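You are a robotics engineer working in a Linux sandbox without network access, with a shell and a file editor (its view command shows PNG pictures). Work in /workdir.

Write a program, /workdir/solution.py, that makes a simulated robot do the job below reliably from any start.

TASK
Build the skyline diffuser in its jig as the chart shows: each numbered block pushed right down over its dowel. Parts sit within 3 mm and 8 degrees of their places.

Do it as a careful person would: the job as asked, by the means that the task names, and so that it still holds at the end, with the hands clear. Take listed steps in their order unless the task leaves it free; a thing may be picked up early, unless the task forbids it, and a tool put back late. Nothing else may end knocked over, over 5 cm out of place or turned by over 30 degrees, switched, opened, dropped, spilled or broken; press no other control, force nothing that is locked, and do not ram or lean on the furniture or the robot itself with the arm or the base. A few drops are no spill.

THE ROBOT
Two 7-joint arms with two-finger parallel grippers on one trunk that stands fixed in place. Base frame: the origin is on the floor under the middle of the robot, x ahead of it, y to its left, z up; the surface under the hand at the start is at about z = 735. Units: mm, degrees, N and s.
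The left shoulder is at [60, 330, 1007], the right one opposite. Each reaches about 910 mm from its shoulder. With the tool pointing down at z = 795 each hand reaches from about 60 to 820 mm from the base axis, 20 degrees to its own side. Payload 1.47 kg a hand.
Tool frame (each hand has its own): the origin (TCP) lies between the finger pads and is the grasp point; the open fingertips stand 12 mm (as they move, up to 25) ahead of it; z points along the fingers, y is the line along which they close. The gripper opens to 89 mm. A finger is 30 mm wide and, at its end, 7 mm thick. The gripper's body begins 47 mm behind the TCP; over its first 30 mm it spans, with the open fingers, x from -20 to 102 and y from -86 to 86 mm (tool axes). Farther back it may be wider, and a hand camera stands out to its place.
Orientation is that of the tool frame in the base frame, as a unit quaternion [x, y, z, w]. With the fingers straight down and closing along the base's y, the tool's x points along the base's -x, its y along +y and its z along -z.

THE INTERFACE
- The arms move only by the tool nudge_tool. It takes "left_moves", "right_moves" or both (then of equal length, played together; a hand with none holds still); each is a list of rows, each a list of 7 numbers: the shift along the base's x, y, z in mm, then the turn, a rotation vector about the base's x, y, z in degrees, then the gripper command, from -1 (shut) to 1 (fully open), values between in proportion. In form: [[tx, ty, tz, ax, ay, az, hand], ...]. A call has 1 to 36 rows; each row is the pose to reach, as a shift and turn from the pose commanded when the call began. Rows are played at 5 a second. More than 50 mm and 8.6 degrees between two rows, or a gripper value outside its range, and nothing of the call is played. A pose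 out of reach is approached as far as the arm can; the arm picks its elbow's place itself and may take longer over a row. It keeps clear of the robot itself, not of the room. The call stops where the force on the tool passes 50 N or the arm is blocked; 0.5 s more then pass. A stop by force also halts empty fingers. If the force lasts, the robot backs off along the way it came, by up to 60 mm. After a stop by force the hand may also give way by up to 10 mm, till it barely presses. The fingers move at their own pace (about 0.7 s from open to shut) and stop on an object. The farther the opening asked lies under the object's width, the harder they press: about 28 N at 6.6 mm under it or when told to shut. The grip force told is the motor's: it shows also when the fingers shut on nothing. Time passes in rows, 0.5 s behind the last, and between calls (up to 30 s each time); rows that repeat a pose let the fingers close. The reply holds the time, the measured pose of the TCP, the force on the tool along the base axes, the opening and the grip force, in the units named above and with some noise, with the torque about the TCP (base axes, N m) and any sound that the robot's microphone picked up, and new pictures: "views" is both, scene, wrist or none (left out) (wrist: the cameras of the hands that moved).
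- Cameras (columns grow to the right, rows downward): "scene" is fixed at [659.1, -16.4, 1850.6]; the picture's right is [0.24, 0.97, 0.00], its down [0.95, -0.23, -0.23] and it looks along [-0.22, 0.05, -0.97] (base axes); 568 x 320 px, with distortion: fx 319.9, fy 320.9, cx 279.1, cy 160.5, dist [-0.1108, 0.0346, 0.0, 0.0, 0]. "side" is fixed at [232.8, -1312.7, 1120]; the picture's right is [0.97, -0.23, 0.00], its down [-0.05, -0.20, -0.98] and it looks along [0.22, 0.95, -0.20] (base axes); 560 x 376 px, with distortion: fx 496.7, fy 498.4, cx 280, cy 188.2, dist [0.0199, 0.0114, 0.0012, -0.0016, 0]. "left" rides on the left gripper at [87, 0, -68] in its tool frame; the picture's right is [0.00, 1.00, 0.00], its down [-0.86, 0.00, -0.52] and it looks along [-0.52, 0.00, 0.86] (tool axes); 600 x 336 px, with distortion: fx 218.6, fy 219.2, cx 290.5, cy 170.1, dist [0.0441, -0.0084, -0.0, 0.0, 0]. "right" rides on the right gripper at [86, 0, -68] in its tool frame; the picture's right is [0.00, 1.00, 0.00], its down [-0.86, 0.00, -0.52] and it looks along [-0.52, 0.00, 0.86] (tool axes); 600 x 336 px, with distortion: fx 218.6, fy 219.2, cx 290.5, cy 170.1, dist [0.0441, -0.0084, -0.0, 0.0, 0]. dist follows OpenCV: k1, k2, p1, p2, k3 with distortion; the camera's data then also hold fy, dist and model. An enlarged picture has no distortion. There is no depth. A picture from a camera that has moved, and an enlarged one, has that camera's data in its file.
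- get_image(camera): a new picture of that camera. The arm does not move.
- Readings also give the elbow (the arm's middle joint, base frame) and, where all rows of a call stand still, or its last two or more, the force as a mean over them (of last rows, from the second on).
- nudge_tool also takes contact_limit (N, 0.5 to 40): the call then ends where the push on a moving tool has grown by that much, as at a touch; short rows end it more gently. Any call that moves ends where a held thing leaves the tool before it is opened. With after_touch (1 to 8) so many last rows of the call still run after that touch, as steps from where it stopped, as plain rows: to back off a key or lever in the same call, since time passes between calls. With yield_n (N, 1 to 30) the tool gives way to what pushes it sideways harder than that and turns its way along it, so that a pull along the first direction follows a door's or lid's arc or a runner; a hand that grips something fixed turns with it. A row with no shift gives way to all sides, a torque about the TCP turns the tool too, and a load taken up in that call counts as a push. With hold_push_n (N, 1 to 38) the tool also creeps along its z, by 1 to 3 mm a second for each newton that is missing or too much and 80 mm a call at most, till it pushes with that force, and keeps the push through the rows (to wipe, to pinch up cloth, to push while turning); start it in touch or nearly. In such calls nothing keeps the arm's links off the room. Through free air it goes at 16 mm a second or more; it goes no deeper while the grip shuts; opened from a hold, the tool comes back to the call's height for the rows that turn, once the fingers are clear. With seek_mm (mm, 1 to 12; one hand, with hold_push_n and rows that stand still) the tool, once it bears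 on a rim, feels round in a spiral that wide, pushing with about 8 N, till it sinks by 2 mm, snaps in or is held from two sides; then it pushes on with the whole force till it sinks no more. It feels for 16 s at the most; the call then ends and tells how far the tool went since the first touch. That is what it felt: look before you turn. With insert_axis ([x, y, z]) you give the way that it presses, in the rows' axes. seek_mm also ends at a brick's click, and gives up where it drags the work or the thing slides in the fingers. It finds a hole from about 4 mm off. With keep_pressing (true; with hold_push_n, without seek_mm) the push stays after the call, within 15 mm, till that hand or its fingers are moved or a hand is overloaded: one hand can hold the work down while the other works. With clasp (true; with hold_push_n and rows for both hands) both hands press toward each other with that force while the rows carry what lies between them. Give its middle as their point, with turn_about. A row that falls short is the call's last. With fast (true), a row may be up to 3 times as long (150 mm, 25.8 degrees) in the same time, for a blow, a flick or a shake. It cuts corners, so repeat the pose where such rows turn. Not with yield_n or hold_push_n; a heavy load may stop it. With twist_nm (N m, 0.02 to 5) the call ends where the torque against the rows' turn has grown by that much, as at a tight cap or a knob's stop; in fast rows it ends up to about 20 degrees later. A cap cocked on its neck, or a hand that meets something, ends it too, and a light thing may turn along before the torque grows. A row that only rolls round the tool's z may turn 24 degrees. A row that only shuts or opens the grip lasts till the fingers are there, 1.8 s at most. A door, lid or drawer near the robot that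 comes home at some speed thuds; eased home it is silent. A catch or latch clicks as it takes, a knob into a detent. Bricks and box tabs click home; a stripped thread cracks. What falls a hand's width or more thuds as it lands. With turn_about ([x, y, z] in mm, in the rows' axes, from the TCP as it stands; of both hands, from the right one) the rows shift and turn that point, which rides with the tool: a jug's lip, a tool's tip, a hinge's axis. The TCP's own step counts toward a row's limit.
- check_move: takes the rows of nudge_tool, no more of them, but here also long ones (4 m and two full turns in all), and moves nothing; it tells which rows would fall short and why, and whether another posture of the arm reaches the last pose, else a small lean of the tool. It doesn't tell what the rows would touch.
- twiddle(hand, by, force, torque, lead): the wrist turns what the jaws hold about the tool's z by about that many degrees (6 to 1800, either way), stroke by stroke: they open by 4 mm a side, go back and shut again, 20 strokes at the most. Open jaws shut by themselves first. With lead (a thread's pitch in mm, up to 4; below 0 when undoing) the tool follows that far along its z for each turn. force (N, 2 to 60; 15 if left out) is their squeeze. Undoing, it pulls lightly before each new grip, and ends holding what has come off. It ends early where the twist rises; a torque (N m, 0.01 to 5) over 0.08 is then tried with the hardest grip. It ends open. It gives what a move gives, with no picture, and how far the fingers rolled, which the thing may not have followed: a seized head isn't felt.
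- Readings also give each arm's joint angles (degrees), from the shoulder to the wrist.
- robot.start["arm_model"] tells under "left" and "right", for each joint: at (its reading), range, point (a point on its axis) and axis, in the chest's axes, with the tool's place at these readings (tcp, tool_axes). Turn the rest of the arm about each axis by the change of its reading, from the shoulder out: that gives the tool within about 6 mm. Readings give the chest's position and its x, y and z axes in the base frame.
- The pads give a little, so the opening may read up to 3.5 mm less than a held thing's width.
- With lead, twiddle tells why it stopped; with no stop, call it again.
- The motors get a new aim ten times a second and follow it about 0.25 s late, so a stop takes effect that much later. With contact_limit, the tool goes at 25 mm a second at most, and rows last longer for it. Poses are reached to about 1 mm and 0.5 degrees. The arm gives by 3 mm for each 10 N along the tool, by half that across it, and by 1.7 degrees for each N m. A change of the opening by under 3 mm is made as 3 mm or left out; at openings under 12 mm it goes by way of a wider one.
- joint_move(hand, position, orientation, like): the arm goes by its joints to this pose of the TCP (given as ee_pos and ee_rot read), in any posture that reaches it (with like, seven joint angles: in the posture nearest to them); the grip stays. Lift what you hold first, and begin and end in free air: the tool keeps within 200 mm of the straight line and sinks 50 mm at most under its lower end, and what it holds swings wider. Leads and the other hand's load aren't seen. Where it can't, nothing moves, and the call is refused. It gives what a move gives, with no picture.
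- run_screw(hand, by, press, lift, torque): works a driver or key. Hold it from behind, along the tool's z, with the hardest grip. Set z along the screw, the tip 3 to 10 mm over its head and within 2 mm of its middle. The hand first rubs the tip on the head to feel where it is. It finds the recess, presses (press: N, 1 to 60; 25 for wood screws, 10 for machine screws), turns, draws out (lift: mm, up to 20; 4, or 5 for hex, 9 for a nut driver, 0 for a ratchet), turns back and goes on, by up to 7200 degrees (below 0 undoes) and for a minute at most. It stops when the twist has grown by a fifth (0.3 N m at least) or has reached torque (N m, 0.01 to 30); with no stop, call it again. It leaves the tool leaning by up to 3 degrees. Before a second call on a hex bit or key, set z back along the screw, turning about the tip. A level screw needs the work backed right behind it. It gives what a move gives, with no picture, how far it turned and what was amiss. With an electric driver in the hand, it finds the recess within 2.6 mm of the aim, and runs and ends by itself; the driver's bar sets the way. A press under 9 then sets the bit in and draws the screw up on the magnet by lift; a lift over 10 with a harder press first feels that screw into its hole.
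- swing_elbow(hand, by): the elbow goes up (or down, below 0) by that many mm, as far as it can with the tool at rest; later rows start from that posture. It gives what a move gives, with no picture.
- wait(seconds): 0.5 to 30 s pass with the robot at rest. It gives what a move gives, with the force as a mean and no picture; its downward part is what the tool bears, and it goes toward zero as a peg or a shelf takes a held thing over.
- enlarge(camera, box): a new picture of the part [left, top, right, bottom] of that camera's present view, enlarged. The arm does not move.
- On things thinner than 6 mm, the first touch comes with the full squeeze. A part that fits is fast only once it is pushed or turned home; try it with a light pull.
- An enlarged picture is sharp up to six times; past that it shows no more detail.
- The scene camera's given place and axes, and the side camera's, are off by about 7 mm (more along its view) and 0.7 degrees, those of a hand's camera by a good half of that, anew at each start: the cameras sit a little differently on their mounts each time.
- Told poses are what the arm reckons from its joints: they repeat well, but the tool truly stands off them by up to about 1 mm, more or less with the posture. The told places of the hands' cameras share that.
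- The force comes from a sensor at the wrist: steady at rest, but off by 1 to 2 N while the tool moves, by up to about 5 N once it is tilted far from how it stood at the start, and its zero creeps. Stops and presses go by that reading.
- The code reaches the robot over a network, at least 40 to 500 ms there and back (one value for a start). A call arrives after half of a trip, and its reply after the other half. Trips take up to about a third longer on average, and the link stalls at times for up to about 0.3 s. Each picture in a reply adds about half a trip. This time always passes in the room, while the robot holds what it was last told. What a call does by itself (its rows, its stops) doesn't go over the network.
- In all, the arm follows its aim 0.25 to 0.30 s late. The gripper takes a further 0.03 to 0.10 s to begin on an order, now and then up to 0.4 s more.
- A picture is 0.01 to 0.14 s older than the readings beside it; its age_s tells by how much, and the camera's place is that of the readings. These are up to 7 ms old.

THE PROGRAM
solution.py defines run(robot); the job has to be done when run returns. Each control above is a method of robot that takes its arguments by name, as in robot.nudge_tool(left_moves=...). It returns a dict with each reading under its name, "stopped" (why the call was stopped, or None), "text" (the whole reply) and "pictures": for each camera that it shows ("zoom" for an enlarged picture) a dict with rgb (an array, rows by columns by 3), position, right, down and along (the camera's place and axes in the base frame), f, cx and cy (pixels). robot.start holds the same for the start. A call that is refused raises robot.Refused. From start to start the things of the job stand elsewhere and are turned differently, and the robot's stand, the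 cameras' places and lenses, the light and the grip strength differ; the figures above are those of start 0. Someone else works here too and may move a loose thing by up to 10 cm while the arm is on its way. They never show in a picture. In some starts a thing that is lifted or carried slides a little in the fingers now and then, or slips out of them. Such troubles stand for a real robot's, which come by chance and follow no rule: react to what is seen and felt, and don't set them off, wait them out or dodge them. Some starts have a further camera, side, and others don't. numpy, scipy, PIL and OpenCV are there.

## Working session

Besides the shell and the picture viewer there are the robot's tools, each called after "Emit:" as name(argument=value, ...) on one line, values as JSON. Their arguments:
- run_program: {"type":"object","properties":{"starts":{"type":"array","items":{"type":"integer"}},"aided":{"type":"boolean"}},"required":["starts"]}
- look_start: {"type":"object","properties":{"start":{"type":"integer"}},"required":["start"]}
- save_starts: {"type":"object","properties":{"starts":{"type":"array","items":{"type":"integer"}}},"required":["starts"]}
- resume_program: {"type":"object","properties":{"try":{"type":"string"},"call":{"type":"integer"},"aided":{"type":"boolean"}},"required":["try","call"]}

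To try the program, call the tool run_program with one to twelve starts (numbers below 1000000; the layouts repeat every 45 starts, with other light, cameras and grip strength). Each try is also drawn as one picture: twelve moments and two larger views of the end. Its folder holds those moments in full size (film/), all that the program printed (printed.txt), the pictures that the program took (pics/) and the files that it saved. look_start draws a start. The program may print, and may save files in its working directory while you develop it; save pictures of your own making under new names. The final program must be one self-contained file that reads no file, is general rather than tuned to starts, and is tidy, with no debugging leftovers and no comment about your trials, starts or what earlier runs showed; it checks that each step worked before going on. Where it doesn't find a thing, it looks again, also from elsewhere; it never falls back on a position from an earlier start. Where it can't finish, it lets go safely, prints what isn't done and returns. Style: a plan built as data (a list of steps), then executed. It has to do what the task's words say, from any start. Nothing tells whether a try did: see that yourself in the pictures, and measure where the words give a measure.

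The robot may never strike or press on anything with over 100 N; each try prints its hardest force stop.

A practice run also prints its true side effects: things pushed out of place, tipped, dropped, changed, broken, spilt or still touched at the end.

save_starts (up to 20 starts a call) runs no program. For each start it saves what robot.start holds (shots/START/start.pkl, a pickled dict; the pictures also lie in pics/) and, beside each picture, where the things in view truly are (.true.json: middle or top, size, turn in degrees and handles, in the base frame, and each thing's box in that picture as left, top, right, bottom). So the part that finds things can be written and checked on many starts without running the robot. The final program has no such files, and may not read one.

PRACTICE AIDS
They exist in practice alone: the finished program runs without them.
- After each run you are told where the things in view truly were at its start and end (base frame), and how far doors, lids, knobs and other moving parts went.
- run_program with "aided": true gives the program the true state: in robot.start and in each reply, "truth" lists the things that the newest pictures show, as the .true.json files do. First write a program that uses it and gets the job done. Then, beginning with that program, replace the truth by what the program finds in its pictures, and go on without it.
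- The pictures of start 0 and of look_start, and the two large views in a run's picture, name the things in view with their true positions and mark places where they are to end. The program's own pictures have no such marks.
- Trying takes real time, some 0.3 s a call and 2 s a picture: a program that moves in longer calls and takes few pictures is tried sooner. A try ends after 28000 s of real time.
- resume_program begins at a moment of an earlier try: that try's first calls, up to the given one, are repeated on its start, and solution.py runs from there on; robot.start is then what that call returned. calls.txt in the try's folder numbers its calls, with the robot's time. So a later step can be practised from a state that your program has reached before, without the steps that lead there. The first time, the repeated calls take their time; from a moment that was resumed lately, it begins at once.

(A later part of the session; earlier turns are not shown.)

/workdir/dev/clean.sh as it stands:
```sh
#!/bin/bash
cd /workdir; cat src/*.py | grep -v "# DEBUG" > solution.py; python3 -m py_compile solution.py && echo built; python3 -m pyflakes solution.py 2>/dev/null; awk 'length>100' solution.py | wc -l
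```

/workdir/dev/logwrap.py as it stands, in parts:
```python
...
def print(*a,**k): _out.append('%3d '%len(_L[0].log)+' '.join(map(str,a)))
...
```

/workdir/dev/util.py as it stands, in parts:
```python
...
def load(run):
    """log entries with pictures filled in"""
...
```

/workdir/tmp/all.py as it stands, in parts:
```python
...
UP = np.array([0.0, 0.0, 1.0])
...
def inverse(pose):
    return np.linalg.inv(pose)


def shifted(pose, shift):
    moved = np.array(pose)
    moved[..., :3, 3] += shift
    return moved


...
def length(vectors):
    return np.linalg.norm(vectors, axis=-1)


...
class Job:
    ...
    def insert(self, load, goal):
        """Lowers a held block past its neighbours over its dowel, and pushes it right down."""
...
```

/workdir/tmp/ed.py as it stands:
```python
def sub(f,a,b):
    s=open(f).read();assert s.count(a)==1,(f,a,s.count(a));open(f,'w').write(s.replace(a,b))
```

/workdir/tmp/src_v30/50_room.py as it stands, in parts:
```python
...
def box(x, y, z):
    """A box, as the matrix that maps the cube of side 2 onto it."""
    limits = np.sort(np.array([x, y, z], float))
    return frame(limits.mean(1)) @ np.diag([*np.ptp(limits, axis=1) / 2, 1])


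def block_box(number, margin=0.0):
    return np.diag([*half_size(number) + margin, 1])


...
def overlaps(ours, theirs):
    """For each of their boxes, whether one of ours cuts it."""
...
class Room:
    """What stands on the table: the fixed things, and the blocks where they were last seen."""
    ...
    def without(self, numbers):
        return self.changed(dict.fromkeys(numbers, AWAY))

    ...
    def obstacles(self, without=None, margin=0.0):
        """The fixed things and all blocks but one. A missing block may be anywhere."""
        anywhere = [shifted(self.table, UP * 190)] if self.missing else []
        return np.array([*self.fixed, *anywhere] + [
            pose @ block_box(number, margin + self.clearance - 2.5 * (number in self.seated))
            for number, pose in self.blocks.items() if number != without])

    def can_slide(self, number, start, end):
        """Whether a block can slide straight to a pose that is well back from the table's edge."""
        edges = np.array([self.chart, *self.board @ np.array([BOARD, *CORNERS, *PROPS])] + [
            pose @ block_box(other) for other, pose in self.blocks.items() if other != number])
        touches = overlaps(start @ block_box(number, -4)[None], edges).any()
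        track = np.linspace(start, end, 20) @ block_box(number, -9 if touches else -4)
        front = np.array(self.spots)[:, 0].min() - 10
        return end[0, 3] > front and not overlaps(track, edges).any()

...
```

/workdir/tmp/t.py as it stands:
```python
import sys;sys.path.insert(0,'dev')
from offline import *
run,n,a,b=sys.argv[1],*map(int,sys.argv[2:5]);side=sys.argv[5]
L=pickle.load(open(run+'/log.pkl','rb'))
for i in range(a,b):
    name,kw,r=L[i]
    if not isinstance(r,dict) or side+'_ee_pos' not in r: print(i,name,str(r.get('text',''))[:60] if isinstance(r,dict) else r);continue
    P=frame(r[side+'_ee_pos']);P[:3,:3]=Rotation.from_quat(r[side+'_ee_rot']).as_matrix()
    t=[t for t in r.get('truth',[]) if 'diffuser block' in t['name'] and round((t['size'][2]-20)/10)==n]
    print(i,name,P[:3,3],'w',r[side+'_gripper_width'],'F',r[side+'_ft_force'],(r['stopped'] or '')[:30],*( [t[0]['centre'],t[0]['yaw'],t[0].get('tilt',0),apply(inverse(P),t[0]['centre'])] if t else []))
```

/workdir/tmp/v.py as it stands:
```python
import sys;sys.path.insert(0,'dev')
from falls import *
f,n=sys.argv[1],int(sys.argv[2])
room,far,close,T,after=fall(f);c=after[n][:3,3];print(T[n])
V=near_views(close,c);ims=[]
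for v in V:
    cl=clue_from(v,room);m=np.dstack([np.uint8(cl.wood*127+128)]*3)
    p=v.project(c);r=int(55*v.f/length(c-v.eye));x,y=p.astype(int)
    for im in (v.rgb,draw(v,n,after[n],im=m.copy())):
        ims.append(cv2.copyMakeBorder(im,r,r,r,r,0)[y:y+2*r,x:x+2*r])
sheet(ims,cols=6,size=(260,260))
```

```bash
cd /workdir; python3 tmp/t.py runs/033_start198 2 92 103 right | cut -c1-200; python3 - <<'E'
import pickle
L=pickle.load(open('runs/033_start198/log.pkl','rb'))
n,kw,r=L[98]; print(n,[[round(x) for x in row[:6]] for row in kw['right_moves']]); print(r['text'][-500:])
E
cat src/55_fallen.py
```

```text
92 enlarge 4.01 times; it has an f, cx and cy of its own
93 nudge_tool [ 446.3 -194.   829.7] w 57.9 F [0.4, -0.1, 0.2]  [445.0, -194.0, 755.0] 74.0 0 [-1.3  0.3 74.7]
94 nudge_tool [ 446.2 -194.8  774.5] w 57.9 F [0.1, -0.1, 0.2]  [445.0, -194.0, 755.0] 74.0 0 [-1.3 -0.5 19.5]
95 enlarge 3.67 times; it has an f, cx and cy of its own
96 nudge_tool [ 446.1 -194.7  774.4] w 40.0 F [-0.1, -0.3, 0.2]  [445.0, -194.0, 755.0] 76.0 0 [-1.2 -0.4 19.4]
97 enlarge 3.67 times; it has an f, cx and cy of its own
98 nudge_tool [ 485.2 -173.5  831.9] w 0.0 F [0.2, -0.1, 0.2] stopped in row 5 (right hand): [315.0, -161.0, 630.0] 108.0 144 [-168.6   20.9  202.6]
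99 nudge_tool [ 485.  -173.5  964.8] w 0.0 F [0.2, -0.1, -0.1]  [327.0, -371.0, 20.0] 44.0 90 [-116.2  226.4  944.4]
100 check_move every row is in reach
101 nudge_tool [ 487.3 -398.6 1047. ] w 58.4 F [-0.1, 0.0, 0.1]  [327.0, -371.0, 20.0] 44.0 90 [-667.6  -30.2  796.6]
102 enlarge 1.01 times; it has an f, cx and cy of its own
nudge_tool [[0, 0, 28, 0, 0, 0], [0, 0, 57, 0, 0, 0], [0, 0, 57, 0, 0, 0], [24, 14, 57, 0, 0, 2], [49, 28, 57, 0, 0, 4], [73, 42, 57, 0, 0, 7], [97, 55, 57, 0, 0, 9], [122, 69, 57, 0, 0, 11], [146, 83, 57, 0, 0, 13], [170, 97, 57, 0, 0, 16], [170, 97, 57, 0, 0, 16]]
ht_ft_force: [0.2, -0.1, 0.2]
right_torque: [0.02, 0.02, 0.0]
right_gripper_width: 0.0
right_grasp_force: 18.0
right_joint angles: [8.7, 8.9, 11.6, 130.6, -2.6, 40.8, 33.3]
right_elbow: [154.1, -305.0, 1287.9]
right joints allow a turn about the tool's z of: [140.0, -210.0]
chest position: [-0.3, -0.2, 1007.0]
chest axes: [[1.0, -0.0001, 0.0001], [0.0001, 1.0, 0.0001], [-0.0001, -0.0001, 1.0]]
stopped in row 5 (right hand): the held thing left the tool; the commanded pose is now the measured one


# ---------------------------------------------------------------------------- fallen blocks

CUBE = np.array(list(itertools.product((-1, 1), repeat=3)))
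AXIS_TURNS = np.array([frame(turn=turn)
                       for turn in Rotation.create_group("O").as_rotvec(degrees=True)])
FACE_TURNS = np.array([frame(turn=turn) for turn in (
    (0, 0, 0), (180, 0, 0), (90, 0, 0), (-90, 0, 0), (0, 90, 0), (0, -90, 0))])
# What has the colour of wood on the board: the jig's corners, the dowels and the brass plate.
TRIMMINGS = np.array([
    *CORNERS, *(frame(dowel) @ box((-7, 7), (-7, 7), (0, DOWEL_HEIGHT + 1)) for dowel in DOWELS),
    box((-91, -68), (-38, 38), (0, 1))])

# `wood` is 1 where a picture shows wood that nothing known accounts for, -1 where it shows
# no wood, -2 where it shows a disc, and 0 where it doesn't tell.
Clue = namedtuple("Clue", "view wood")
Guess = namedtuple("Guess", "merit number pose")


def covered_by(view, boxes):
    """The pixels of a picture that boxes cover."""
    mask = np.zeros(view.rgb.shape[:2], np.uint8)
    for corners in (apply(solid, CUBE) for solid in boxes):
        hull = cv2.convexHull(np.clip(view.project(corners) * 8, -1e6, 1e6).astype(np.int32))
        cv2.fillConvexPoly(mask, hull, 1, shift=3)
    return mask > 0


def clue_from(view, room, without=None):
    red, _, blue = cv2.split(cv2.GaussianBlur(view.rgb.astype(np.float32), (0, 0), 0.8))
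    warmth = np.log((red + 4) / (blue + 4))
    blocks = [pose @ block_box(number, 2 if number in room.seated else 4)
              for number, pose in room.blocks.items() if number != without]
    hidden = covered_by(view, [*view.tool @ FINGERS, room.chart])
    known = covered_by(view, [*room.board @ TRIMMINGS, *blocks])
    table = ~hidden & ~known & (blue > 40)
    grey = np.percentile(np.append(warmth[table], 0), 25)
    glow = (red - np.exp(grey) * blue) / np.median(np.append(red[table], 120))
    wood = np.clip(np.minimum((warmth - grey - 0.3) / 0.1, (glow - 0.135) / 0.03), -1, 1)
    wood = wood.astype(np.float32)
    for outline in white_outlines(view):
        cv2.fillConvexPoly(wood, np.int32(outline * 8), -2, shift=3)
    wood[hidden | known] = 0
    wood[covered_by(view, room.board @ PROPS) & (wood < 0)] = 0
    wood[covered_by(view, room.board @ SIGNS[:1]) & (wood < 0)] *= 0.3
    return Clue(view, wood)


def blurred(clue, near, blur):
    """A clue's picture, blurred by so many mm at this point."""
    sigma = blur * clue.view.f / length(near - clue.view.eye)
    image = cv2.GaussianBlur(clue.wood, (0, 0), sigma, borderType=cv2.BORDER_CONSTANT)
    image[[0, -1]] = image[:, [0, -1]] = 0
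    return image


def surface(half, spacing):
    """Points all over a box, and the area that each stands for as a vector along its normal."""
    points, areas = [], []
    for axis, sign in itertools.product(range(3), (-1, 1)):
        ticks = [(np.arange(count) + 0.5) / count * 2 - 1 for count in np.ceil(2 * half / spacing)]
        ticks[axis] = [sign]
        face = np.array(list(itertools.product(*ticks))) * half
        points += list(face)
        areas += [np.eye(3)[axis] * sign * 4 * half.prod() / half[axis] / len(face)] * len(face)
    return np.float32(points), np.float32(areas)


def on_surface(view, image, poses, points, areas):
    """For each pose, an image's values at points of a body, and the area that each shows."""
    relative = np.float32(inverse(view.pose) @ poses)
    seen = relative[:, :3, :3] @ points.T + relative[:, :3, 3:]
    pixels = (seen[:, :2] / np.maximum(seen[:, 2:], 1)).swapaxes(1, 2) * view.f + view.middle
    eye = inverse(relative)[:, :3, 3]
    shown = np.maximum(eye @ areas.T - (points * areas).sum(1), 0) / length(eye)[:, None]
    return sample(image, pixels), shown


class Outline:
    """Tells how well poses of a block account for the wood in pictures."""

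    def __init__(self, clues, room, number, near, grain):
        self.images = [(clue.view, blurred(clue, near, grain / 3)) for clue in clues]
        self.body = surface(half_size(number), grain)
        self.halo = surface(half_size(number) + 8, 10)
        points = self.body[0]
        self.on_disc = (points[:, 2] == points[:, 2].max()) & (length(points[:, :2]) < DISC_RADIUS)
        self.solids = inverse(np.array(
            [room.board @ box((-92, 70), (-94, 94), (-100, -2)), room.table, *room.board @ PROPS]
            + [pose @ block_box(other, -2) for other, pose in room.blocks.items()
               if other != number and length(pose[:2, 3] - near[:2]) < 150]))
        self.probes = surface(half_size(number), 14)

    def score(self, poses):
        """The area of wood that each pose accounts for, less what speaks against the pose."""
        total = 0
        for view, image in self.images:
            wood, shown = on_surface(view, image, poses, *self.body)
            disc = np.interp(wood[:, self.on_disc], (-2, -1, 0, 1), (1.5, 0, 0, -1))
            wood[:, self.on_disc] = disc
            total += (wood * shown).sum(1)
        points, areas = self.probes
        relative = np.float32(self.solids[:, None] @ poses)
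        inside = abs(relative[..., :3, :3] @ points.T + relative[..., :3, 3:]).max(2) < 1
        return total / len(self.images) - 0.3 * inside.any(0) @ length(areas)

    def shares(self, pose):
        """What the pictures show of a pose, in parts of its area: wood, no wood, wood around it."""
        sums = np.zeros(4)
        for view, image in self.images:
            (wood,), (shown,) = on_surface(view, image, pose[None], *self.body)
            (wider,), (halo,) = on_surface(view, image, pose[None], *self.halo)
            within = np.maximum(wood, 0) @ shown
            sums += (within, np.maximum(-wood, 0) @ (shown * ~self.on_disc),
                     np.maximum(wider, 0) @ halo - within, shown.sum())
        return sums[:3] / sums[3]

    def merit(self, pose):
        """A pose's score, less for wood around it that it leaves unexplained."""
        wood, _, around = self.shares(pose)
        return self.score(pose[None])[0] * (1 - 1.5 * max(around, 0) / (wood + 1e-3))

    def climb(self, poses, keep, steps):
        """The best poses, each improved by random steps of these sizes."""
        random = np.random.default_rng(0)
        scores = self.score(poses)
        best = np.argsort(-scores)[:keep]
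        poses, scores = poses[best], scores[best]
        for step in steps:
            changes = random.normal(0, step, (keep, 10, 6)) * (random.random((keep, 10, 6)) < 0.5)
            turns = Rotation.from_rotvec(2 * changes[..., 3:].reshape(-1, 3), degrees=True)
            tried = shifted(np.repeat(poses[:, None], 10, 1), changes[..., :3])
            tried[..., :3, :3] = turns.as_matrix().reshape(keep, 10, 3, 3) @ tried[..., :3, :3]
            gains = np.column_stack([scores, self.score(tried.reshape(-1, 4, 4)).reshape(keep, 10)])
            tried = np.concatenate([poses[:, None], tried], 1)
            poses, scores = tried[range(keep), gains.argmax(1)], gains.max(1)
        return poses[np.argsort(-scores)]


def stray_wood(clues, room, count):
    """The points over the table that look most like the middle of an unknown wooden thing."""
    x, y, z = np.meshgrid(np.arange(-260, 280, 8), np.arange(-592, 560, 8), np.arange(5, 170, 15))
    points = apply(room.board, np.stack([x, y, z], -1))
    votes = np.zeros(x.shape, np.float32)
    for clue in clues:
        image = blurred(clue, clue.view.eye * (1, 1, 0) + UP * TABLE, 6)
        wood = sample(image, clue.view.project(points).reshape(len(x), -1, 2)).reshape(x.shape)
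        votes += np.interp(wood, (-1, 0, 1), (-2, 0, 1))
    best = votes.max(2)
    best -= 1.5 * cv2.blur(np.maximum(best, 0), (15, 15))
    points = np.take_along_axis(points, votes.argmax(2)[..., None, None], 2)[:, :, 0]
    found = []
    while best.max() > 0.5 and len(found) < count:
        found.append(points.reshape(-1, 3)[best.argmax()])
        best[length((points - found[-1])[..., :2]) < 45] = 0
    return found


def rough_poses(clues, room, number, near):
    """Likely poses of a block that takes in this point, the best first, and that one's merit."""
    reach = height_of(number) / 2 - 10
    turns = [frame(turn=UP * yaw) @ frame(turn=(0, pitch, 0)) @ frame(turn=UP * roll)
             for pitch, roll in ((0, 0), (180, 0), (90, 0), (65, 0), (115, 0), (40, 0), (140, 0),
                                 (90, 30), (90, -30))
             for yaw in range(0, 360, 15)]
    poses = np.array([frame(near + UP * z) @ turn @ frame(UP * along) for turn in turns
                      for along in np.linspace(-reach, reach, 2 + number // 3) for z in (0, 10)])
    outline = Outline(clues, room, number, near, 10)
    poses = outline.climb(poses, 12, np.geomspace(7, 1.5, 14))
    return Guess(outline.merit(poses[0]), number, poses)


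def likely_places(clues, room):
    """Where the missing blocks seem to be, the likeliest place first."""
    guesses = [rough_poses(clues, room, number, near)
               for near in stray_wood(clues, room, 5 + 2 * len(room.missing))
               for number in room.missing]
    places = []
    for guess in sorted(guesses, key=lambda guess: -guess.merit):
        if all(length(guess.pose[0, :3, 3] - place) > 50 for place in places):
            places.append(guess.pose[0, :3, 3])
    return places


def fallen_block(clues, room, near):
    """The missing block that best fits what pictures show near a point, or None."""
    guesses = []
    for number in room.missing:
        poses = rough_poses(clues, room, number, near).pose
        outline = Outline(clues, room, number, near, 4)
        turned = (poses[:4, None] @ FACE_TURNS).reshape(-1, 4, 4)
        pose = outline.climb(turned, 12, np.geomspace(3, 1, 12))[0]
        pose = outline.climb(pose @ FACE_TURNS, 6, np.geomspace(3, 0.2, 40))[0]
        wood, bare, around = outline.shares(pose)
        print(f"  fit {number} {pose[:3, 3].round(1)} {pose[:3, 2].round(2)} up {pose[2, :3].round(2)} shares {wood:.2f} {bare:.2f} {around:.2f}")  # DEBUG
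        x, y, _ = apply(inverse(room.board) @ pose @ block_box(number), CUBE).min(0)
        if wood > 0.15 and bare < 0.2 * wood and around < 0.4 * wood and x < 245 and y > -640:
            guesses.append(Guess(outline.merit(pose), number, levelled(pose, number, room)))
    return max(guesses, key=lambda guess: guess.merit, default=None)


def levelled(pose, number, room):
    """A pose that is nearly flat on a face, made quite so."""
    rest = min(AXIS_TURNS, key=lambda rest: lean_of(pose @ rest))
    if lean_of(pose @ rest) > 4:
        return pose
    flat = frame(pose[:3, 3], UP * bearing((pose @ rest)[:3, 0])) @ inverse(rest)
    gaps = pose[2, 3] - abs(flat[2, :3]) @ half_size(number) - room.floors(pose[:3, 3])
    return shifted(flat, -UP * gaps[abs(gaps) < 4].sum())


def stands_as_known(view, room, number):
    """Whether a picture agrees with the pose in which a block is thought to be."""
    pose = room.blocks[number]
    outline = Outline([clue_from(view, room, number)], room, number, pose[:3, 3], 4)
    wood, bare, _ = outline.shares(pose)
    print(f"  as known {wood:.2f} {bare:.2f}")  # DEBUG
    return bare < 0.05 + 0.5 * wood


def viewpoint(room, arm, point, side):
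    """A free tool pose whose camera looks down at a point from one side, or None."""
    for distance in (230, 140):
        eye = point * (1, 1, 0) + distance * side + UP * (TABLE + 335)
        tools = [camera_at(arm, eye, bearing(eye - arm.shoulder) + twist, tilt)
                 for twist in (0, 45, -45, 90, -90) for tilt in (30, 15, 0)]
        for tool in tools:
            x, y, z = apply(inverse(tool @ arm.mount), point)
            if (abs(x) < 0.9 * z and -0.45 * z < y < 0.1 * z and reaches(arm, tool)
                    and apply(inverse(room.board), eye)[0] < 200 and room.is_clear(arm, [tool])):
                return tool
    return None
```

View /workdir/runs/033_start198/film.png

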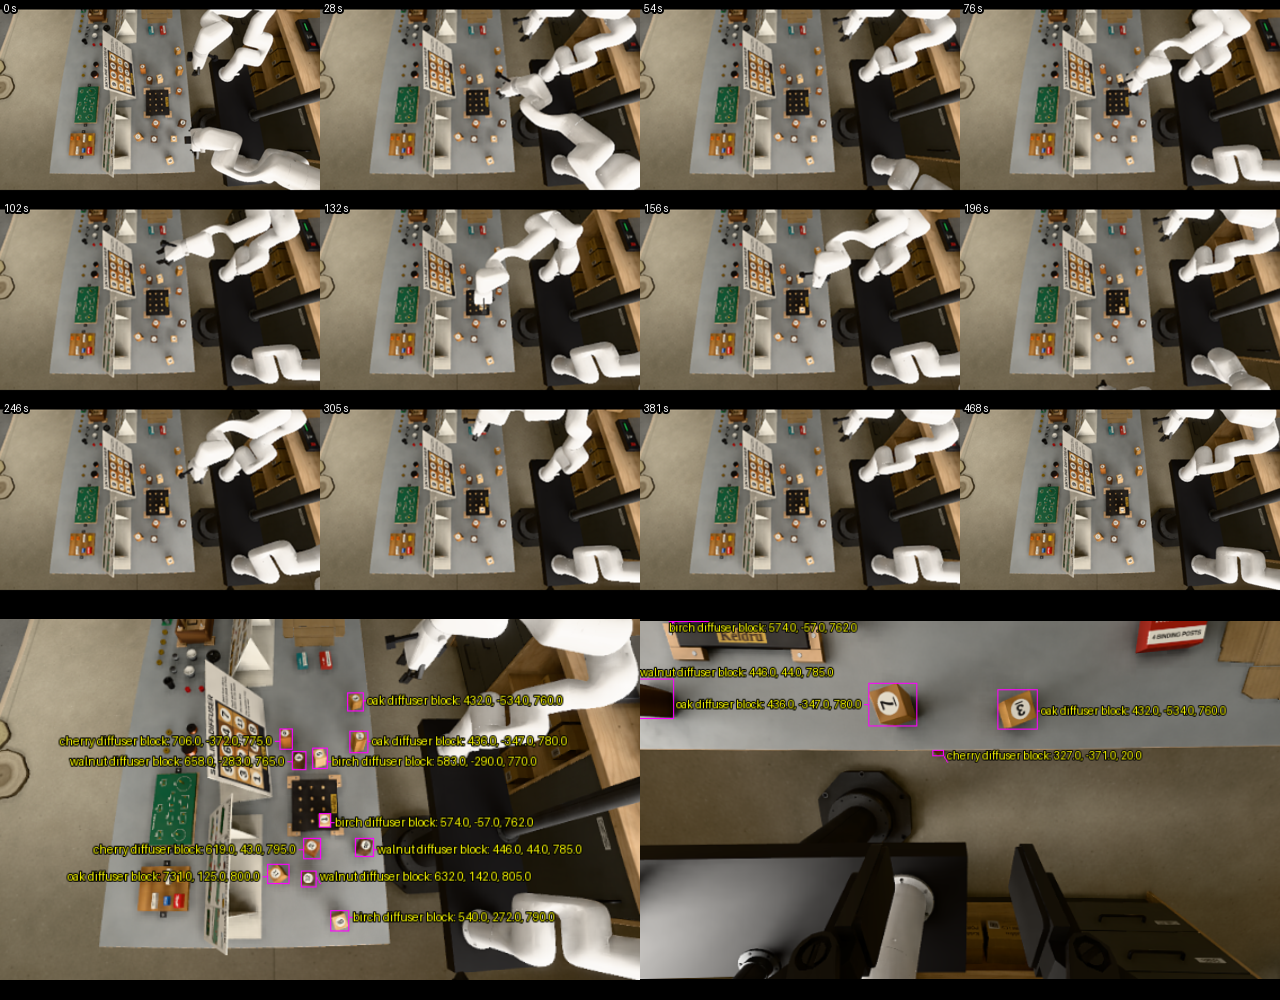

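```bash
cd /workdir; python3 - <<'E'
import sys;sys.path.insert(0,'tmp')
from ed import sub
sub('src/50_room.py','''    def can_slide(self, number, start, end):''','''    def bears(self, number, pose):
        """Whether a block in this pose has something right under it to rest on."""
        return overlaps(shifted(pose, -UP * 8) @ block_box(number)[None],
                        self.without(self.missing).obstacles(number)).any()

    def can_slide(self, number, start, end):''')
sub('src/55_fallen.py','''        if wood > 0.15 and bare < 0.2 * wood and around < 0.4 * wood and x < 245 and y > -640:
''','''        fits = wood > 0.15 and bare < 0.2 * wood and around < 0.4 * wood
        if fits and x < 245 and y > -640 and room.bears(number, pose):
''')
E
dev/build.sh 0 0 0 99 0; OMP_NUM_THREADS=1 python3 - <<'E'
import sys,glob;sys.path.insert(0,'dev')
from replan import *
C=Counter()
for f in sorted(glob.glob('runs/0[2-3]*/fallen*.pkl')):
    try: d=pickle.load(open(f,'rb'))
    except Exception as e: continue
    old=d['room']
    if 'chart' not in old: continue
    room=Room(old['board'],old['chart']@inverse(box((-150, 275), (-170, 175), (-10, 0))));room.blocks=dict(old['blocks']);room.seated=set(old['seated']);room.clearance=0
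    for n in set(d['after'])-set(old['blocks']):
        if n not in d['truth']: continue
        err=length(d['after'][n][:3,3]-d['truth'][n]['centre']);b=bool(room.bears(n,d['after'][n]))
        C[bool(err<15),b]+=1
        if (err<15)!=b: print(f,n,round(err),b,d['after'][n][:3,3].round())
print(C)
E
```

```text
built
runs/023_start112/fallen245.pkl 4 307 True [959.  60. 784.]
runs/023_start112/fallen312.pkl 4 325 True [977.  66. 767.]
runs/023_start113/fallen780.pkl 9 907 True [859. 233. 764.]
runs/023_start113/fallen841.pkl 9 908 True [852. 234. 768.]
runs/023_start115/fallen202.pkl 3 430 True [821. 233. 755.]
runs/023_start115/fallen269.pkl 3 428 True [822. 231. 758.]
runs/023_start115/fallen335.pkl 3 428 True [819. 233. 755.]
runs/023_start123/fallen187.pkl 3 15 True [581. -60. 772.]
runs/023_start123/fallen509.pkl 3 269 True [822.  72. 758.]
runs/023_start123/fallen576.pkl 3 262 True [814.  73. 760.]
runs/026_start131/fallen367.pkl 11 41 True [841. 365. 757.]
runs/026_start131/fallen410.pkl 11 41 True [841. 365. 757.]
runs/026_start131/fallen454.pkl 11 41 True [842. 365. 757.]
runs/026_start138/fallen599.pkl 9 28 True [892. 373. 757.]
runs/026_start141/fallen366.pkl 11 19 True [775. 236. 760.]
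runs/028_start152/fallen410.pkl 8 1124 True [947. 267. 782.]
runs/028_start152/fallen454.pkl 8 1128 True [953. 265. 784.]
runs/028_start152/fallen499.pkl 8 1124 True [944. 263. 786.]
runs/033_start197/fallen332.pkl 6 30 True [678. -74. 787.]
runs/033_start197/fallen391.pkl 6 30 True [678. -74. 787.]
Counter({(True, True): 445, (False, True): 20, (False, False): 11})
```

```bash
cd /workdir; grep -v "unwind\|is off by" runs/033_start197/out.txt | cut -c1-180 | awk '$1>270 && $1<480'; OMP_NUM_THREADS=1 python3 tmp/v.py runs/033_start197/fallen332.pkl 6
```

```text
277 Block 6: TEST DROP at [668.9, -90.7, 905.8]
311 FALLEN [6]
332   truth 6 [659.0, -96.0, 795.0] yaw -74.0 tilt 43 ERR [18.6 21.9 -8. ] lean 0
332 move 6 right cost 31 lean 15>15 from [678. -74. 787.] [0. 0. 1.] to [708. -47. 787.] [0. 0. 1.]
336   not confirmed 6
370 FALLEN [6]
391   truth 6 [659.0, -96.0, 795.0] yaw -74.0 tilt 43 ERR [18.8 22.4 -8. ] lean 0
391 move 6 right cost 31 lean 15>15 from [678. -74. 787.] [0. 0. 1.] to [708. -47. 787.] [0. 0. 1.]
395   not confirmed 6
429 FALLEN [6]
450   fit 6 [660.  -95.4 793.8] [0.45 0.51 0.73] up [-0.49  0.47  0.73] shares 0.35 0.01 -0.03
450   truth 6 [659.0, -96.0, 795.0] yaw -74.0 tilt 43 ERR [ 1.   0.6 -1.2] lean 43
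450 move 6 left cost 24 lean 30>30 from [660. -95. 794.] [0.4 0.5 0.7] to [ 531. -233.  775.] [0. 0. 1.]
455   as known 0.21 0.01
460   slid [-4.4  0.6 -0.6] 1.1
464 move 6 right cost 13 lean 15>15 from [ 531. -234.  775.] [0. 0. 1.] to [708. -47. 787.] [0. 0. 1.]
479   again from 8.2
{'name': 'cherry diffuser block', 'centre': [659.0, -96.0, 795.0], 'size': [40.0, 40.0, 80.0], 'yaw': -74.0, 'tilt': 43, 'foot_top_z': [746.0, 843.0]}
```

View /workdir/tmp/a.png

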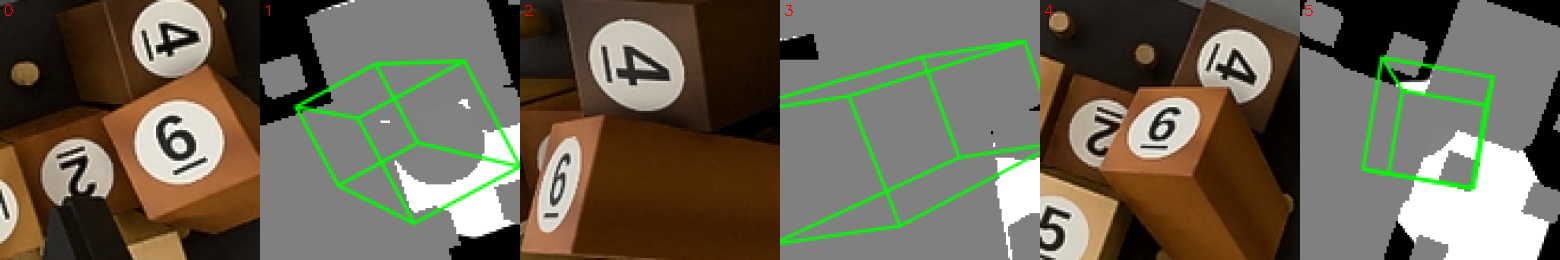

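```bash
cd /workdir; dev/clean.sh; wc -l solution.py; grep -n "DEBUG\|print(\|open(\|pickle\|truth\|import \|TODO" solution.py; python3 - <<'E'
import ast,collections
src=open('/workdir/solution.py').read();tree=ast.parse(src)
# unused locals / params
for fn in ast.walk(tree):
    if isinstance(fn,ast.FunctionDef):
        st={n.id for n in ast.walk(fn) if isinstance(n,ast.Name) and isinstance(n.ctx,ast.Store)}|{a.arg for a in fn.args.args}
        ld={n.id for n in ast.walk(fn) if isinstance(n,ast.Name) and isinstance(n.ctx,ast.Load)}
        u=st-ld-{'_','self'}
        if u: print('unused in',fn.name,u)
loads=collections.Counter(n.id for n in ast.walk(tree) if isinstance(n,ast.Name) and isinstance(n.ctx,ast.Load))+collections.Counter(n.attr for n in ast.walk(tree) if isinstance(n,ast.Attribute) and isinstance(n.ctx,ast.Load))
for n in ast.walk(tree):
    if isinstance(n,(ast.FunctionDef,ast.ClassDef)) and not loads[n.name] and not n.name.startswith('__'): print('unused def',n.name)
    if isinstance(n,ast.Attribute) and isinstance(n.ctx,ast.Store) and not loads[n.attr]: print('unused attr',n.attr)
for n in tree.body:
    if isinstance(n,ast.Assign):
        for t in ast.walk(n.targets[0]):
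            if isinstance(t,ast.Name) and not loads[t.id]: print('unused global',t.id)
E
grep -n "#" solution.py | grep -v "# -----" | cut -c1-130; cp solution.py tmp/clean_v33.py
```

```text
built
0
1798 solution.py
7:import contextlib
8:import copy
9:import itertools
10:from collections import Counter, namedtuple
12:import cv2
13:import numpy as np
14:from scipy.optimize import least_squares
15:from scipy.spatial.transform import Rotation
1651:            print(f"Block {load.number}: {stop}")
1792:            print(f"Could not {name}: {trouble}")
1798:        print("Not done:", ", ".join(name for name, _, _ in plan))
unused def run
24:# Row by row from the back, each from the left: the order in which the chart is read.
362:# Points that a hand's camera saw, in one picture or more. They are given in the frame `origin`,
363:# which lies in the board's frame or the base's, and which may be off by about `doubt`.
406:# The printed digits 0 to 9, as 20 rows of 16 dots.
632:# In the board's frame: the board and the corners of its jig; behind them the signs that lean
633:# out over the table, and their props.
825:# What has the colour of wood on the board: the jig's corners, the dowels and the brass plate.
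830:# `wood` is 1 where a picture shows wood that nothing known accounts for, -1 where it shows
831:# no wood, -2 where it shows a disc, and 0 where it doesn't tell.
1053:DEPTHS = {34: 0, 24: 7, 15: 25}     # how far the fingers reach under a block's top, and its cost
1059:# How a block may be put down on its way to its seat, from the last stage back: upright, lying
1060:# with its number toward the robot, and lying as it comes from standing on its head.
1064:# `grip` is the tool's pose in the block's frame, `goal` the block's pose when it is let go.
1065:# The `manner` is to carry it, to pull it by one end, or to wipe it along under shut fingertips.
1069:# What a block in a tight place may call for: less clearance from the others, dragging it out,
1070:# and taking seated blocks off their dowels again.
1213:        # A grip guides a block best at its leading end; a press there would tip it up.
1303:# Camera places: x and y from the board's middle (y to the arm's own side), z and the tilt.
1362:    # ---- getting about
1405:    # ---- finding things
1531:    # ---- handling blocks
```

```bash
cd /workdir; cat src/20_view.py src/30_board.py src/40_disc.py src/45_chart.py src/47_held.py | grep -v "# DEBUG" | cut -c1-110
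```

```text
# ---------------------------------------------------------------------------- pictures

def camera_pose(picture):
    u, _, v = np.linalg.svd(np.column_stack([picture[axis] for axis in ("right", "down", "along")]))
    pose = frame(picture["position"])
    pose[:3, :3] = u @ v
    return pose


class View:
    """A picture without distortion, and where its camera stood."""

    def __init__(self, picture, arm):
        self.rgb = np.ascontiguousarray(picture["rgb"])
        self.f, self.middle = picture["f"], np.array([picture["cx"], picture["cy"]]) - 0.5
        self.told = camera_pose(picture)
        self.pose = self.told @ arm.mount_error
        self.tool = self.told @ inverse(arm.mount)

    @property
    def eye(self):
        return self.pose[:3, 3]

    def project(self, points, pose=None):
        seen = apply(inverse(self.pose if pose is None else pose), points)
        return self.middle + self.f * seen[..., :2] / np.maximum(seen[..., 2:], 1e-3)

    def rays(self, pixels):
        flat = (np.asarray(pixels, float) - self.middle) / self.f
        return flat @ self.pose[:3, :2].T + self.pose[:3, 2]

    def on_level(self, pixels, z):
        rays = self.rays(pixels)
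        return self.eye + rays * (z - self.eye[2]) / rays[..., 2:]

    def shows(self, points, margin=2):
        pixels = self.project(points)
        return ((pixels > margin) & (pixels < np.array(self.rgb.shape[1::-1]) - 1 - margin)).all(-1)


def sample(image, pixels):
    """The image's values at a two-dimensional array of pixels."""
    pixels = np.asarray(pixels, np.float32)
    return cv2.remap(image, pixels[..., 0], pixels[..., 1], cv2.INTER_LINEAR,
                     borderMode=cv2.BORDER_REPLICATE)


def camera_at(arm, eye, heading, tilt):
    """The tool pose that has the hand's camera at a point."""
    tool = tool_pose((0, 0, 0), heading, tilt)
    return shifted(tool, eye - (tool @ arm.mount)[:3, 3])


def photograph(arm, around=None):
    """A picture by the hand's camera, of all that it sees or enlarged about some points."""
    rows, columns = arm.lens["rgb"].shape[:2]
    box = np.array([0, 0, columns, rows])
    if around is not None:
        pixels = View(arm.lens, arm).project(around, arm.pose @ arm.mount).reshape(-1, 2)
        middle = (pixels.min(0) + pixels.max(0)) / 2
        half = np.maximum(np.ptp(pixels, axis=0) / 2 + 6, 28)
        middle = np.clip(middle, 28, box[2:] - 28)
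        box = np.clip(np.r_[middle - half, middle + half], 0, np.tile(box[2:], 2))
    reply = arm.robot.enlarge(camera=arm.side, box=[int(edge) for edge in box])
    return View(reply["pictures"]["zoom"], arm)


# ---------------------------------------------------------------------------- the board

DOWEL_MIDDLES = DOWELS + UP * 3.6


def dowel_spots(view):
    """Pixels of the small bright things on a dark ground, at the size that dowels have."""
    level = TABLE + BOARD_THICKNESS + DOWEL_MIDDLES[0, 2]
    x, y = np.meshgrid(np.arange(150, 1000, 0.7), np.arange(-750, 750, 0.7))
    ground = np.dstack([x, y, np.full(x.shape, level)])
    red = sample(view.rgb[..., 0], view.project(ground))
    behind = cv2.morphologyEx(red, cv2.MORPH_OPEN, np.ones((29, 29), np.uint8)).astype(float)
    peak = cv2.dilate(red, np.ones((21, 21), np.uint8)).astype(float)
    bright = (red > 0.72 * behind + 0.28 * peak) & (peak > 1.8 * behind + 20)
    _, _, stats, middles = cv2.connectedComponentsWithStats(bright.astype(np.uint8))
    area, width, depth = (stats[:, [4, 2, 3]] * [0.49, 0.7, 0.7]).T
    fits = (area > 45) & (area < 300) & (area > 0.5 * width * depth) & (abs(width - depth) < 14)
    spots = np.column_stack([middles[fits] * 0.7 + [150, -750], np.full(fits.sum(), level)])
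    return spots[view.shows(spots, 7 * view.f / (view.eye[2] - level))]


def match_dowels(spots, board, reach):
    """For each dowel its nearest spot, and whether that is within reach."""
    apart = length(apply(board, DOWEL_MIDDLES)[:, None, :2] - spots[:, :2])
    return spots[apart.argmin(1)], apart.min(1) < reach


def find_board(view):
    """The board's rough pose from its twelve dowels and its brass plate, or None."""
    spots = dowel_spots(view)
    for a, b in itertools.permutations(spots, 2):
        if abs(length(a - b) - 3 * DOWEL_PITCH) > 7:
            continue
        board = frame((a + b) / 2 * [1, 1, 0] + UP * (TABLE + BOARD_THICKNESS),
                      UP * (bearing(a - b) - 90))
        plate = apply(board, [[(x, y, 0) for x in range(-82, -73, 2) for y in range(-28, 29, 4)]])
        if match_dowels(spots, board, 5)[1].sum() >= 11 and view.shows(plate).all():
            red, _, blue = sample(view.rgb, view.project(plate))[0].mean(0)
            if red > 1.6 * blue + 10:
                return board
    return None


# Points that a hand's camera saw, in one picture or more. They are given in the frame `origin`,
# which lies in the board's frame or the base's, and which may be off by about `doubt`.
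Sighting = namedtuple("Sighting", "on_board origin doubt points views pixels")


def dowel_pixels(view, board):
    """The pixel of each dowel of a roughly known board (NaN where hidden), or None."""
    spots = dowel_spots(view)
    shifts = (spots[:, None] - apply(board, DOWEL_MIDDLES)).reshape(-1, 3)
    matches = [match_dowels(spots, shifted(board, shift), 5)
               for shift in shifts if length(shift) < 30]
    nearest, found = max(matches, key=lambda match: match[1].sum(), default=(None, []))
    return np.where(found[:, None], view.project(nearest), np.nan) if sum(found) >= 10 else None


def calibrate(arm, board):
    """Fits a hand camera's true seat, and the board as that hand reckons it, to its sightings."""
    def unpack(values):
        return frame(values[:3], values[3:6]), board @ frame(values[6:9], UP * values[9])

    def misses(values):
        mount_error, fitted = unpack(values)
        parts = [values[:3] / 3, values[3:6] / 0.35, [fitted[2, 3] - TABLE - BOARD_THICKNESS]]
        for sighting, sway in zip(arm.sightings, values[10:].reshape(-1, 3)):
            origin = fitted @ sighting.origin if sighting.on_board else sighting.origin
            points = apply(origin, sighting.points + sway)
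            parts += [sway / sighting.doubt] + [
                (view.project(points, view.told @ mount_error) - pixels).ravel() * 2000 / view.f
                for view, pixels in zip(sighting.views, sighting.pixels)]
        return np.nan_to_num(np.concatenate(parts))

    fit = least_squares(misses, np.zeros(10 + 3 * len(arm.sightings)))
    fit = least_squares(misses, fit.x, loss="soft_l1", ftol=1e-4)
    arm.mount_error, arm.board = unpack(fit.x)


# ---------------------------------------------------------------------------- numbered discs

DISC_RADIUS = 14.17
ANGLES = np.radians(np.arange(0, 360, 3))
CIRCLE = np.column_stack([np.cos(ANGLES), np.sin(ANGLES)])
RIM = DISC_RADIUS * CIRCLE[::30] @ np.eye(2, 3)
RINGS = np.linspace(0.05, 0.85, 17)
POLAR = RINGS[:, None, None] * CIRCLE
# The printed digits 0 to 9, as 20 rows of 16 dots.
DIGITS = (
    "07e00ff01ff83c3c381c381c381e781e781e781e781e781e381e381e381c381c3c3c1ff80ff007e0",
    "03c00fc01fc03fc031c001c001c001c001c001c001c001c001c001c001c001c001c007e03ffe3ffe",
    "07e01ff83ff83c3c781c001c003c003c007800f801f003e007800f001e003c007c007ffe7ffe7ffc",
    "0fe01ff03ff8783c703c003c003c003803f003e003f00078003c001c001e781c783c3ffc1ff807e0",
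    "00f800f801f801f803f8073806380e381c381838383870387038ffffffffffff0038003800380038",
    "3ffc3ffc3c0038003800380038003bf03ff87e7c383c001e001e001e001e701e783c3ffc1ff007c0",
    "07e00ff01ff83c3c38107800780070c073f07ff87c3c783c781c781c781c381c3c3c1ff80ff807e0",
    "7ffe7ffe7ffe001c003c0038007000f000e001e001c003c003800780078007000f000f000f000f00",
    "07c01ff03e78383c781c781c381c3c381ff00ff01ef0383c781c701e701e781c781c3e781ff007c0",
    "0fc01ff03ff87838783c703c701c701c783c783c3ffc1fdc0f1c001c001c003c38783ff81ff00fc0",
)

Disc = namedtuple("Disc", "number pose match")


def ellipse_points(ellipse):
    middle, axes, angle = ellipse
    return middle + (CIRCLE * axes / 2) @ frame(turn=UP * angle)[:2, :2].T


def off_ellipse(points, ellipse):
    """How far outside of an ellipse points lie, in pixels."""
    middle, axes, angle = ellipse
    own = (points - middle) @ frame(turn=UP * angle)[:2, :2]
    return length(own) * (1 - 1 / np.maximum(length(own / axes * 2), 1e-6))


def peak_of(scores):
    """Where each row has its greatest value, between the columns."""
    column = scores[:, 1:-1].argmax(1) + 1
    before, at, after = (scores[np.arange(len(scores)), column + step] for step in (-1, 0, 1))
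    bend = np.minimum(before - 2 * at + after, -1e-6)
    return column + np.clip(0.5 * (before - after) / bend, -1, 1)


def white_outlines(view):
    """The outlines of all white ellipses, as pixels."""
    red, _, blue = cv2.split(cv2.GaussianBlur(view.rgb.astype(np.float32), (0, 0), 0.6))
    masks = [blue > level for level in np.geomspace(18, 240, 32)]
    masks += [blue > ratio * red + 4 for ratio in (0.35, 0.45, 0.55, 0.65, 0.75)]
    ellipses = []
    for mask in masks:
        contours, tree = cv2.findContours(np.uint8(mask), cv2.RETR_CCOMP, cv2.CHAIN_APPROX_NONE)
        for contour, (_, _, _, parent) in zip(contours, tree[0] if contours else []):
            if parent >= 0 or len(contour) < 30:
                continue
            points = contour[:, 0].astype(np.float32)
            ellipse = cv2.fitEllipse(points)
            short, long = sorted(ellipse[1])
            if short > max(8, 0.2 * long):
                rough = np.percentile(abs(off_ellipse(points, ellipse)), 90)
                if rough < 0.55 + 0.012 * short:
                    ellipses.append((rough / short, ellipse))
    outlines = []
    for _, ellipse in sorted(ellipses, key=lambda pair: pair[0]):
        middle, short = np.array(ellipse[0]), min(ellipse[1])
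        if any(length(outline.mean(0) - middle) < short / 3 for outline in outlines):
            continue
        rough = ellipse_points(ellipse)
        outward = unit(rough - middle)
        steps = np.linspace(-1, 1, 21) * (2 + 0.03 * short)
        profiles = sample(blue, rough[:, None] + steps[:, None] * outward[:, None])
        drop = cv2.GaussianBlur(-np.gradient(profiles, axis=1), (0, 0), 1.5)
        outline = rough + outward * np.interp(peak_of(drop), range(21), steps)[:, None]
        misses = abs(off_ellipse(outline, cv2.fitEllipse(outline.astype(np.float32))))
        if np.median(misses) < 0.3 + 0.01 * short:
            outlines.append(outline[misses <= 3 * np.median(misses)])
    return outlines


def circle_normals(rays):
    """The two ways in which a circle can face whose outline lies on these rays."""
    x, y, z = unit(rays).T
    a, b, c, d, e, f = np.linalg.svd(np.column_stack(
        [x * x, y * y, z * z, 2 * x * y, 2 * x * z, 2 * y * z]), full_matrices=False)[2][-1]
    cone = np.array([[a, d, e], [d, b, f], [e, f, c]])
    (low, middle, high), axes = np.linalg.eigh(-cone * np.sign(np.linalg.det(cone)))
    toward_eye = axes[:, 0] * -np.sign(axes[:, 0] @ rays.mean(0))
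    along = toward_eye * np.sqrt((middle - low) / (high - low))
    across = axes[:, 2] * np.sqrt((high - middle) / (high - low))
    return [along + across, along - across]


def circle_facing(rays, normal):
    """A circle of radius 1 with this normal: its pose from the eye, and how unround it is."""
    pose = np.eye(4)
    pose[:3, :3] = Rotation.align_vectors([normal], [UP])[0].as_matrix()
    own = rays @ pose[:3, :3]
    flat = own[:, :2] / np.maximum(-own[:, 2:], 1e-3)
    middle = np.linalg.lstsq(np.column_stack([2 * flat, np.ones(len(flat))]),
                             (flat ** 2).sum(1), rcond=None)[0][:2]
    radii = length(flat - middle)
    pose[:3, 3] = pose[:3, :3] @ np.r_[middle, -1] / radii.mean()
    return pose, radii.std() / radii.mean()


def normalised(ink):
    weights = np.broadcast_to(RINGS[:, None], ink.shape)
    ink = (ink - np.average(ink, weights=weights)) * np.sqrt(weights)
    return ink / max(np.linalg.norm(ink), 1e-9)


def print_of(number, size, rise, underlined):
    """The ink of a number on its disc, ring by ring."""
    dots = np.hstack([np.unpackbits(bytearray.fromhex(DIGITS[int(digit)])).reshape(20, 16)
                      for digit in str(number)])
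    dots = np.pad(dots, 1).astype(np.float32)
    x, y = np.meshgrid(np.linspace(-1, 1, 101), np.linspace(-1, 1, 101))
    dot = 0.062 * size * (0.72 if number > 9 else 1)
    ink = sample(dots, np.dstack([x, rise - y]) / dot + (np.array(dots.shape[::-1]) - 1) / 2)
    if underlined:
        ink[(abs(x) < 0.38) & (abs(y + 0.64) < 0.05)] = 1
    return normalised(sample(cv2.GaussianBlur(ink, (0, 0), 2), 50 + 50 * POLAR))


BLOCK_PRINTS = np.array([print_of(number, 0.88, 0.1, True) for number in NUMBERS])
CHART_PRINTS = np.array([print_of(number, 1.0, 0.0, False) for number in NUMBERS])


def read_disc(view, outline, normal, radius, prints):
    """The disc with this outline, given how it faces. Its y is the upright of its number."""
    pose, unround = circle_facing(view.rays(outline), normal)
    pose[:3, 3] = view.eye + radius * pose[:3, 3]
    pixels = view.project(apply(pose, radius * POLAR @ np.eye(2, 3)))
    ink = normalised(-sample(view.rgb[..., 1], pixels).astype(float))
    matches = np.fft.irfft((np.fft.rfft(ink) * np.fft.rfft(prints).conj()).sum(1))
    best = matches.max(1).argmax()
    step = peak_of(np.pad(matches[[best]], [(0, 0), (1, 1)], "wrap"))[0] - 1
    return Disc(NUMBERS[best], pose @ frame(turn=UP * step * 360 / len(ANGLES)),
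                matches.max() - 3 * unround)


def upright_blocks(view, outlines):
    """The discs of the blocks that stand upright, placed by their size in the picture."""
    discs = [read_disc(view, outline, UP, DISC_RADIUS, BLOCK_PRINTS) for outline in outlines]
    return [disc for disc in discs if disc.match > 0.78]


# ---------------------------------------------------------------------------- the chart

CHART_DISC_RADIUS = 24.4
CHART_CELLS = DOWELS[:, [1, 0, 2]] / DOWEL_PITCH * [-64.5, 69.5, 0]


def read_chart(view):
    """The chart's numbers in reading order and the pose of their grid, or None."""
    discs = {}
    for outline in white_outlines(view):
        disc = max((read_disc(view, outline, normal, CHART_DISC_RADIUS, CHART_PRINTS)
                    for normal in circle_normals(view.rays(outline))), key=lambda d: d.match)
        if disc.match > 0.75 and disc.match > getattr(discs.get(disc.number), "match", 0):
            discs[disc.number] = disc
    if len(discs) < len(NUMBERS):
        return None
    pixels = np.array([view.project(discs[number].pose[:3, 3]) for number in NUMBERS])
    right = unit(sum(view.project(apply(disc.pose, (10, 0, 0))) - view.project(disc.pose[:3, 3])
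                     for disc in discs.values()))
    rows = np.argsort(pixels @ [-right[1], right[0]]).reshape(3, 4)
    order = np.concatenate([row[np.argsort(pixels[row] @ right)] for row in rows])

    def unpack(values):
        return frame(values[:3], UP * values[3]) @ frame(turn=(values[4], 0, 0))

    middle = np.median([disc.pose[:3, 3] for disc in discs.values()], axis=0)
    fit = least_squares(
        lambda values: (view.project(apply(unpack(values), CHART_CELLS)) - pixels[order]).ravel(),
        [*middle, bearing(middle) - 90, 60])
    if abs(fit.fun).max() > 6 * view.f / length(middle - view.eye):
        return None
    return [NUMBERS[index] for index in order], unpack(fit.x)


# ---------------------------------------------------------------------------- a block in the hand

def top_corners(number, pose, margin=0.0):
    return apply(pose, [np.multiply((x, y, 1), half_size(number) + [margin, margin, 0])
                        for x in (-1, 1) for y in (-1, 1)])


def held_disc(view, number, held):
    """The disc of a block between the fingers, where it can only have turned about the tool's y.

    Seen nearly head on, its outline tells little of that turn, so the least turn is preferred.
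    """
    angles = np.arange(-30, 30, 0.1)
    normals = [(view.tool @ frame(turn=(0, angle, 0)) @ held)[:3, 2] for angle in angles]
    for outline in white_outlines(view):
        rays = view.rays(outline)
        misfits = [circle_facing(rays, normal)[1] for normal in normals] + 2e-4 * abs(angles)
        disc = read_disc(view, outline, normals[misfits.argmin()], DISC_RADIUS, BLOCK_PRINTS)
        if disc.number == number and disc.match > 0.7:
            return disc
    return None
```

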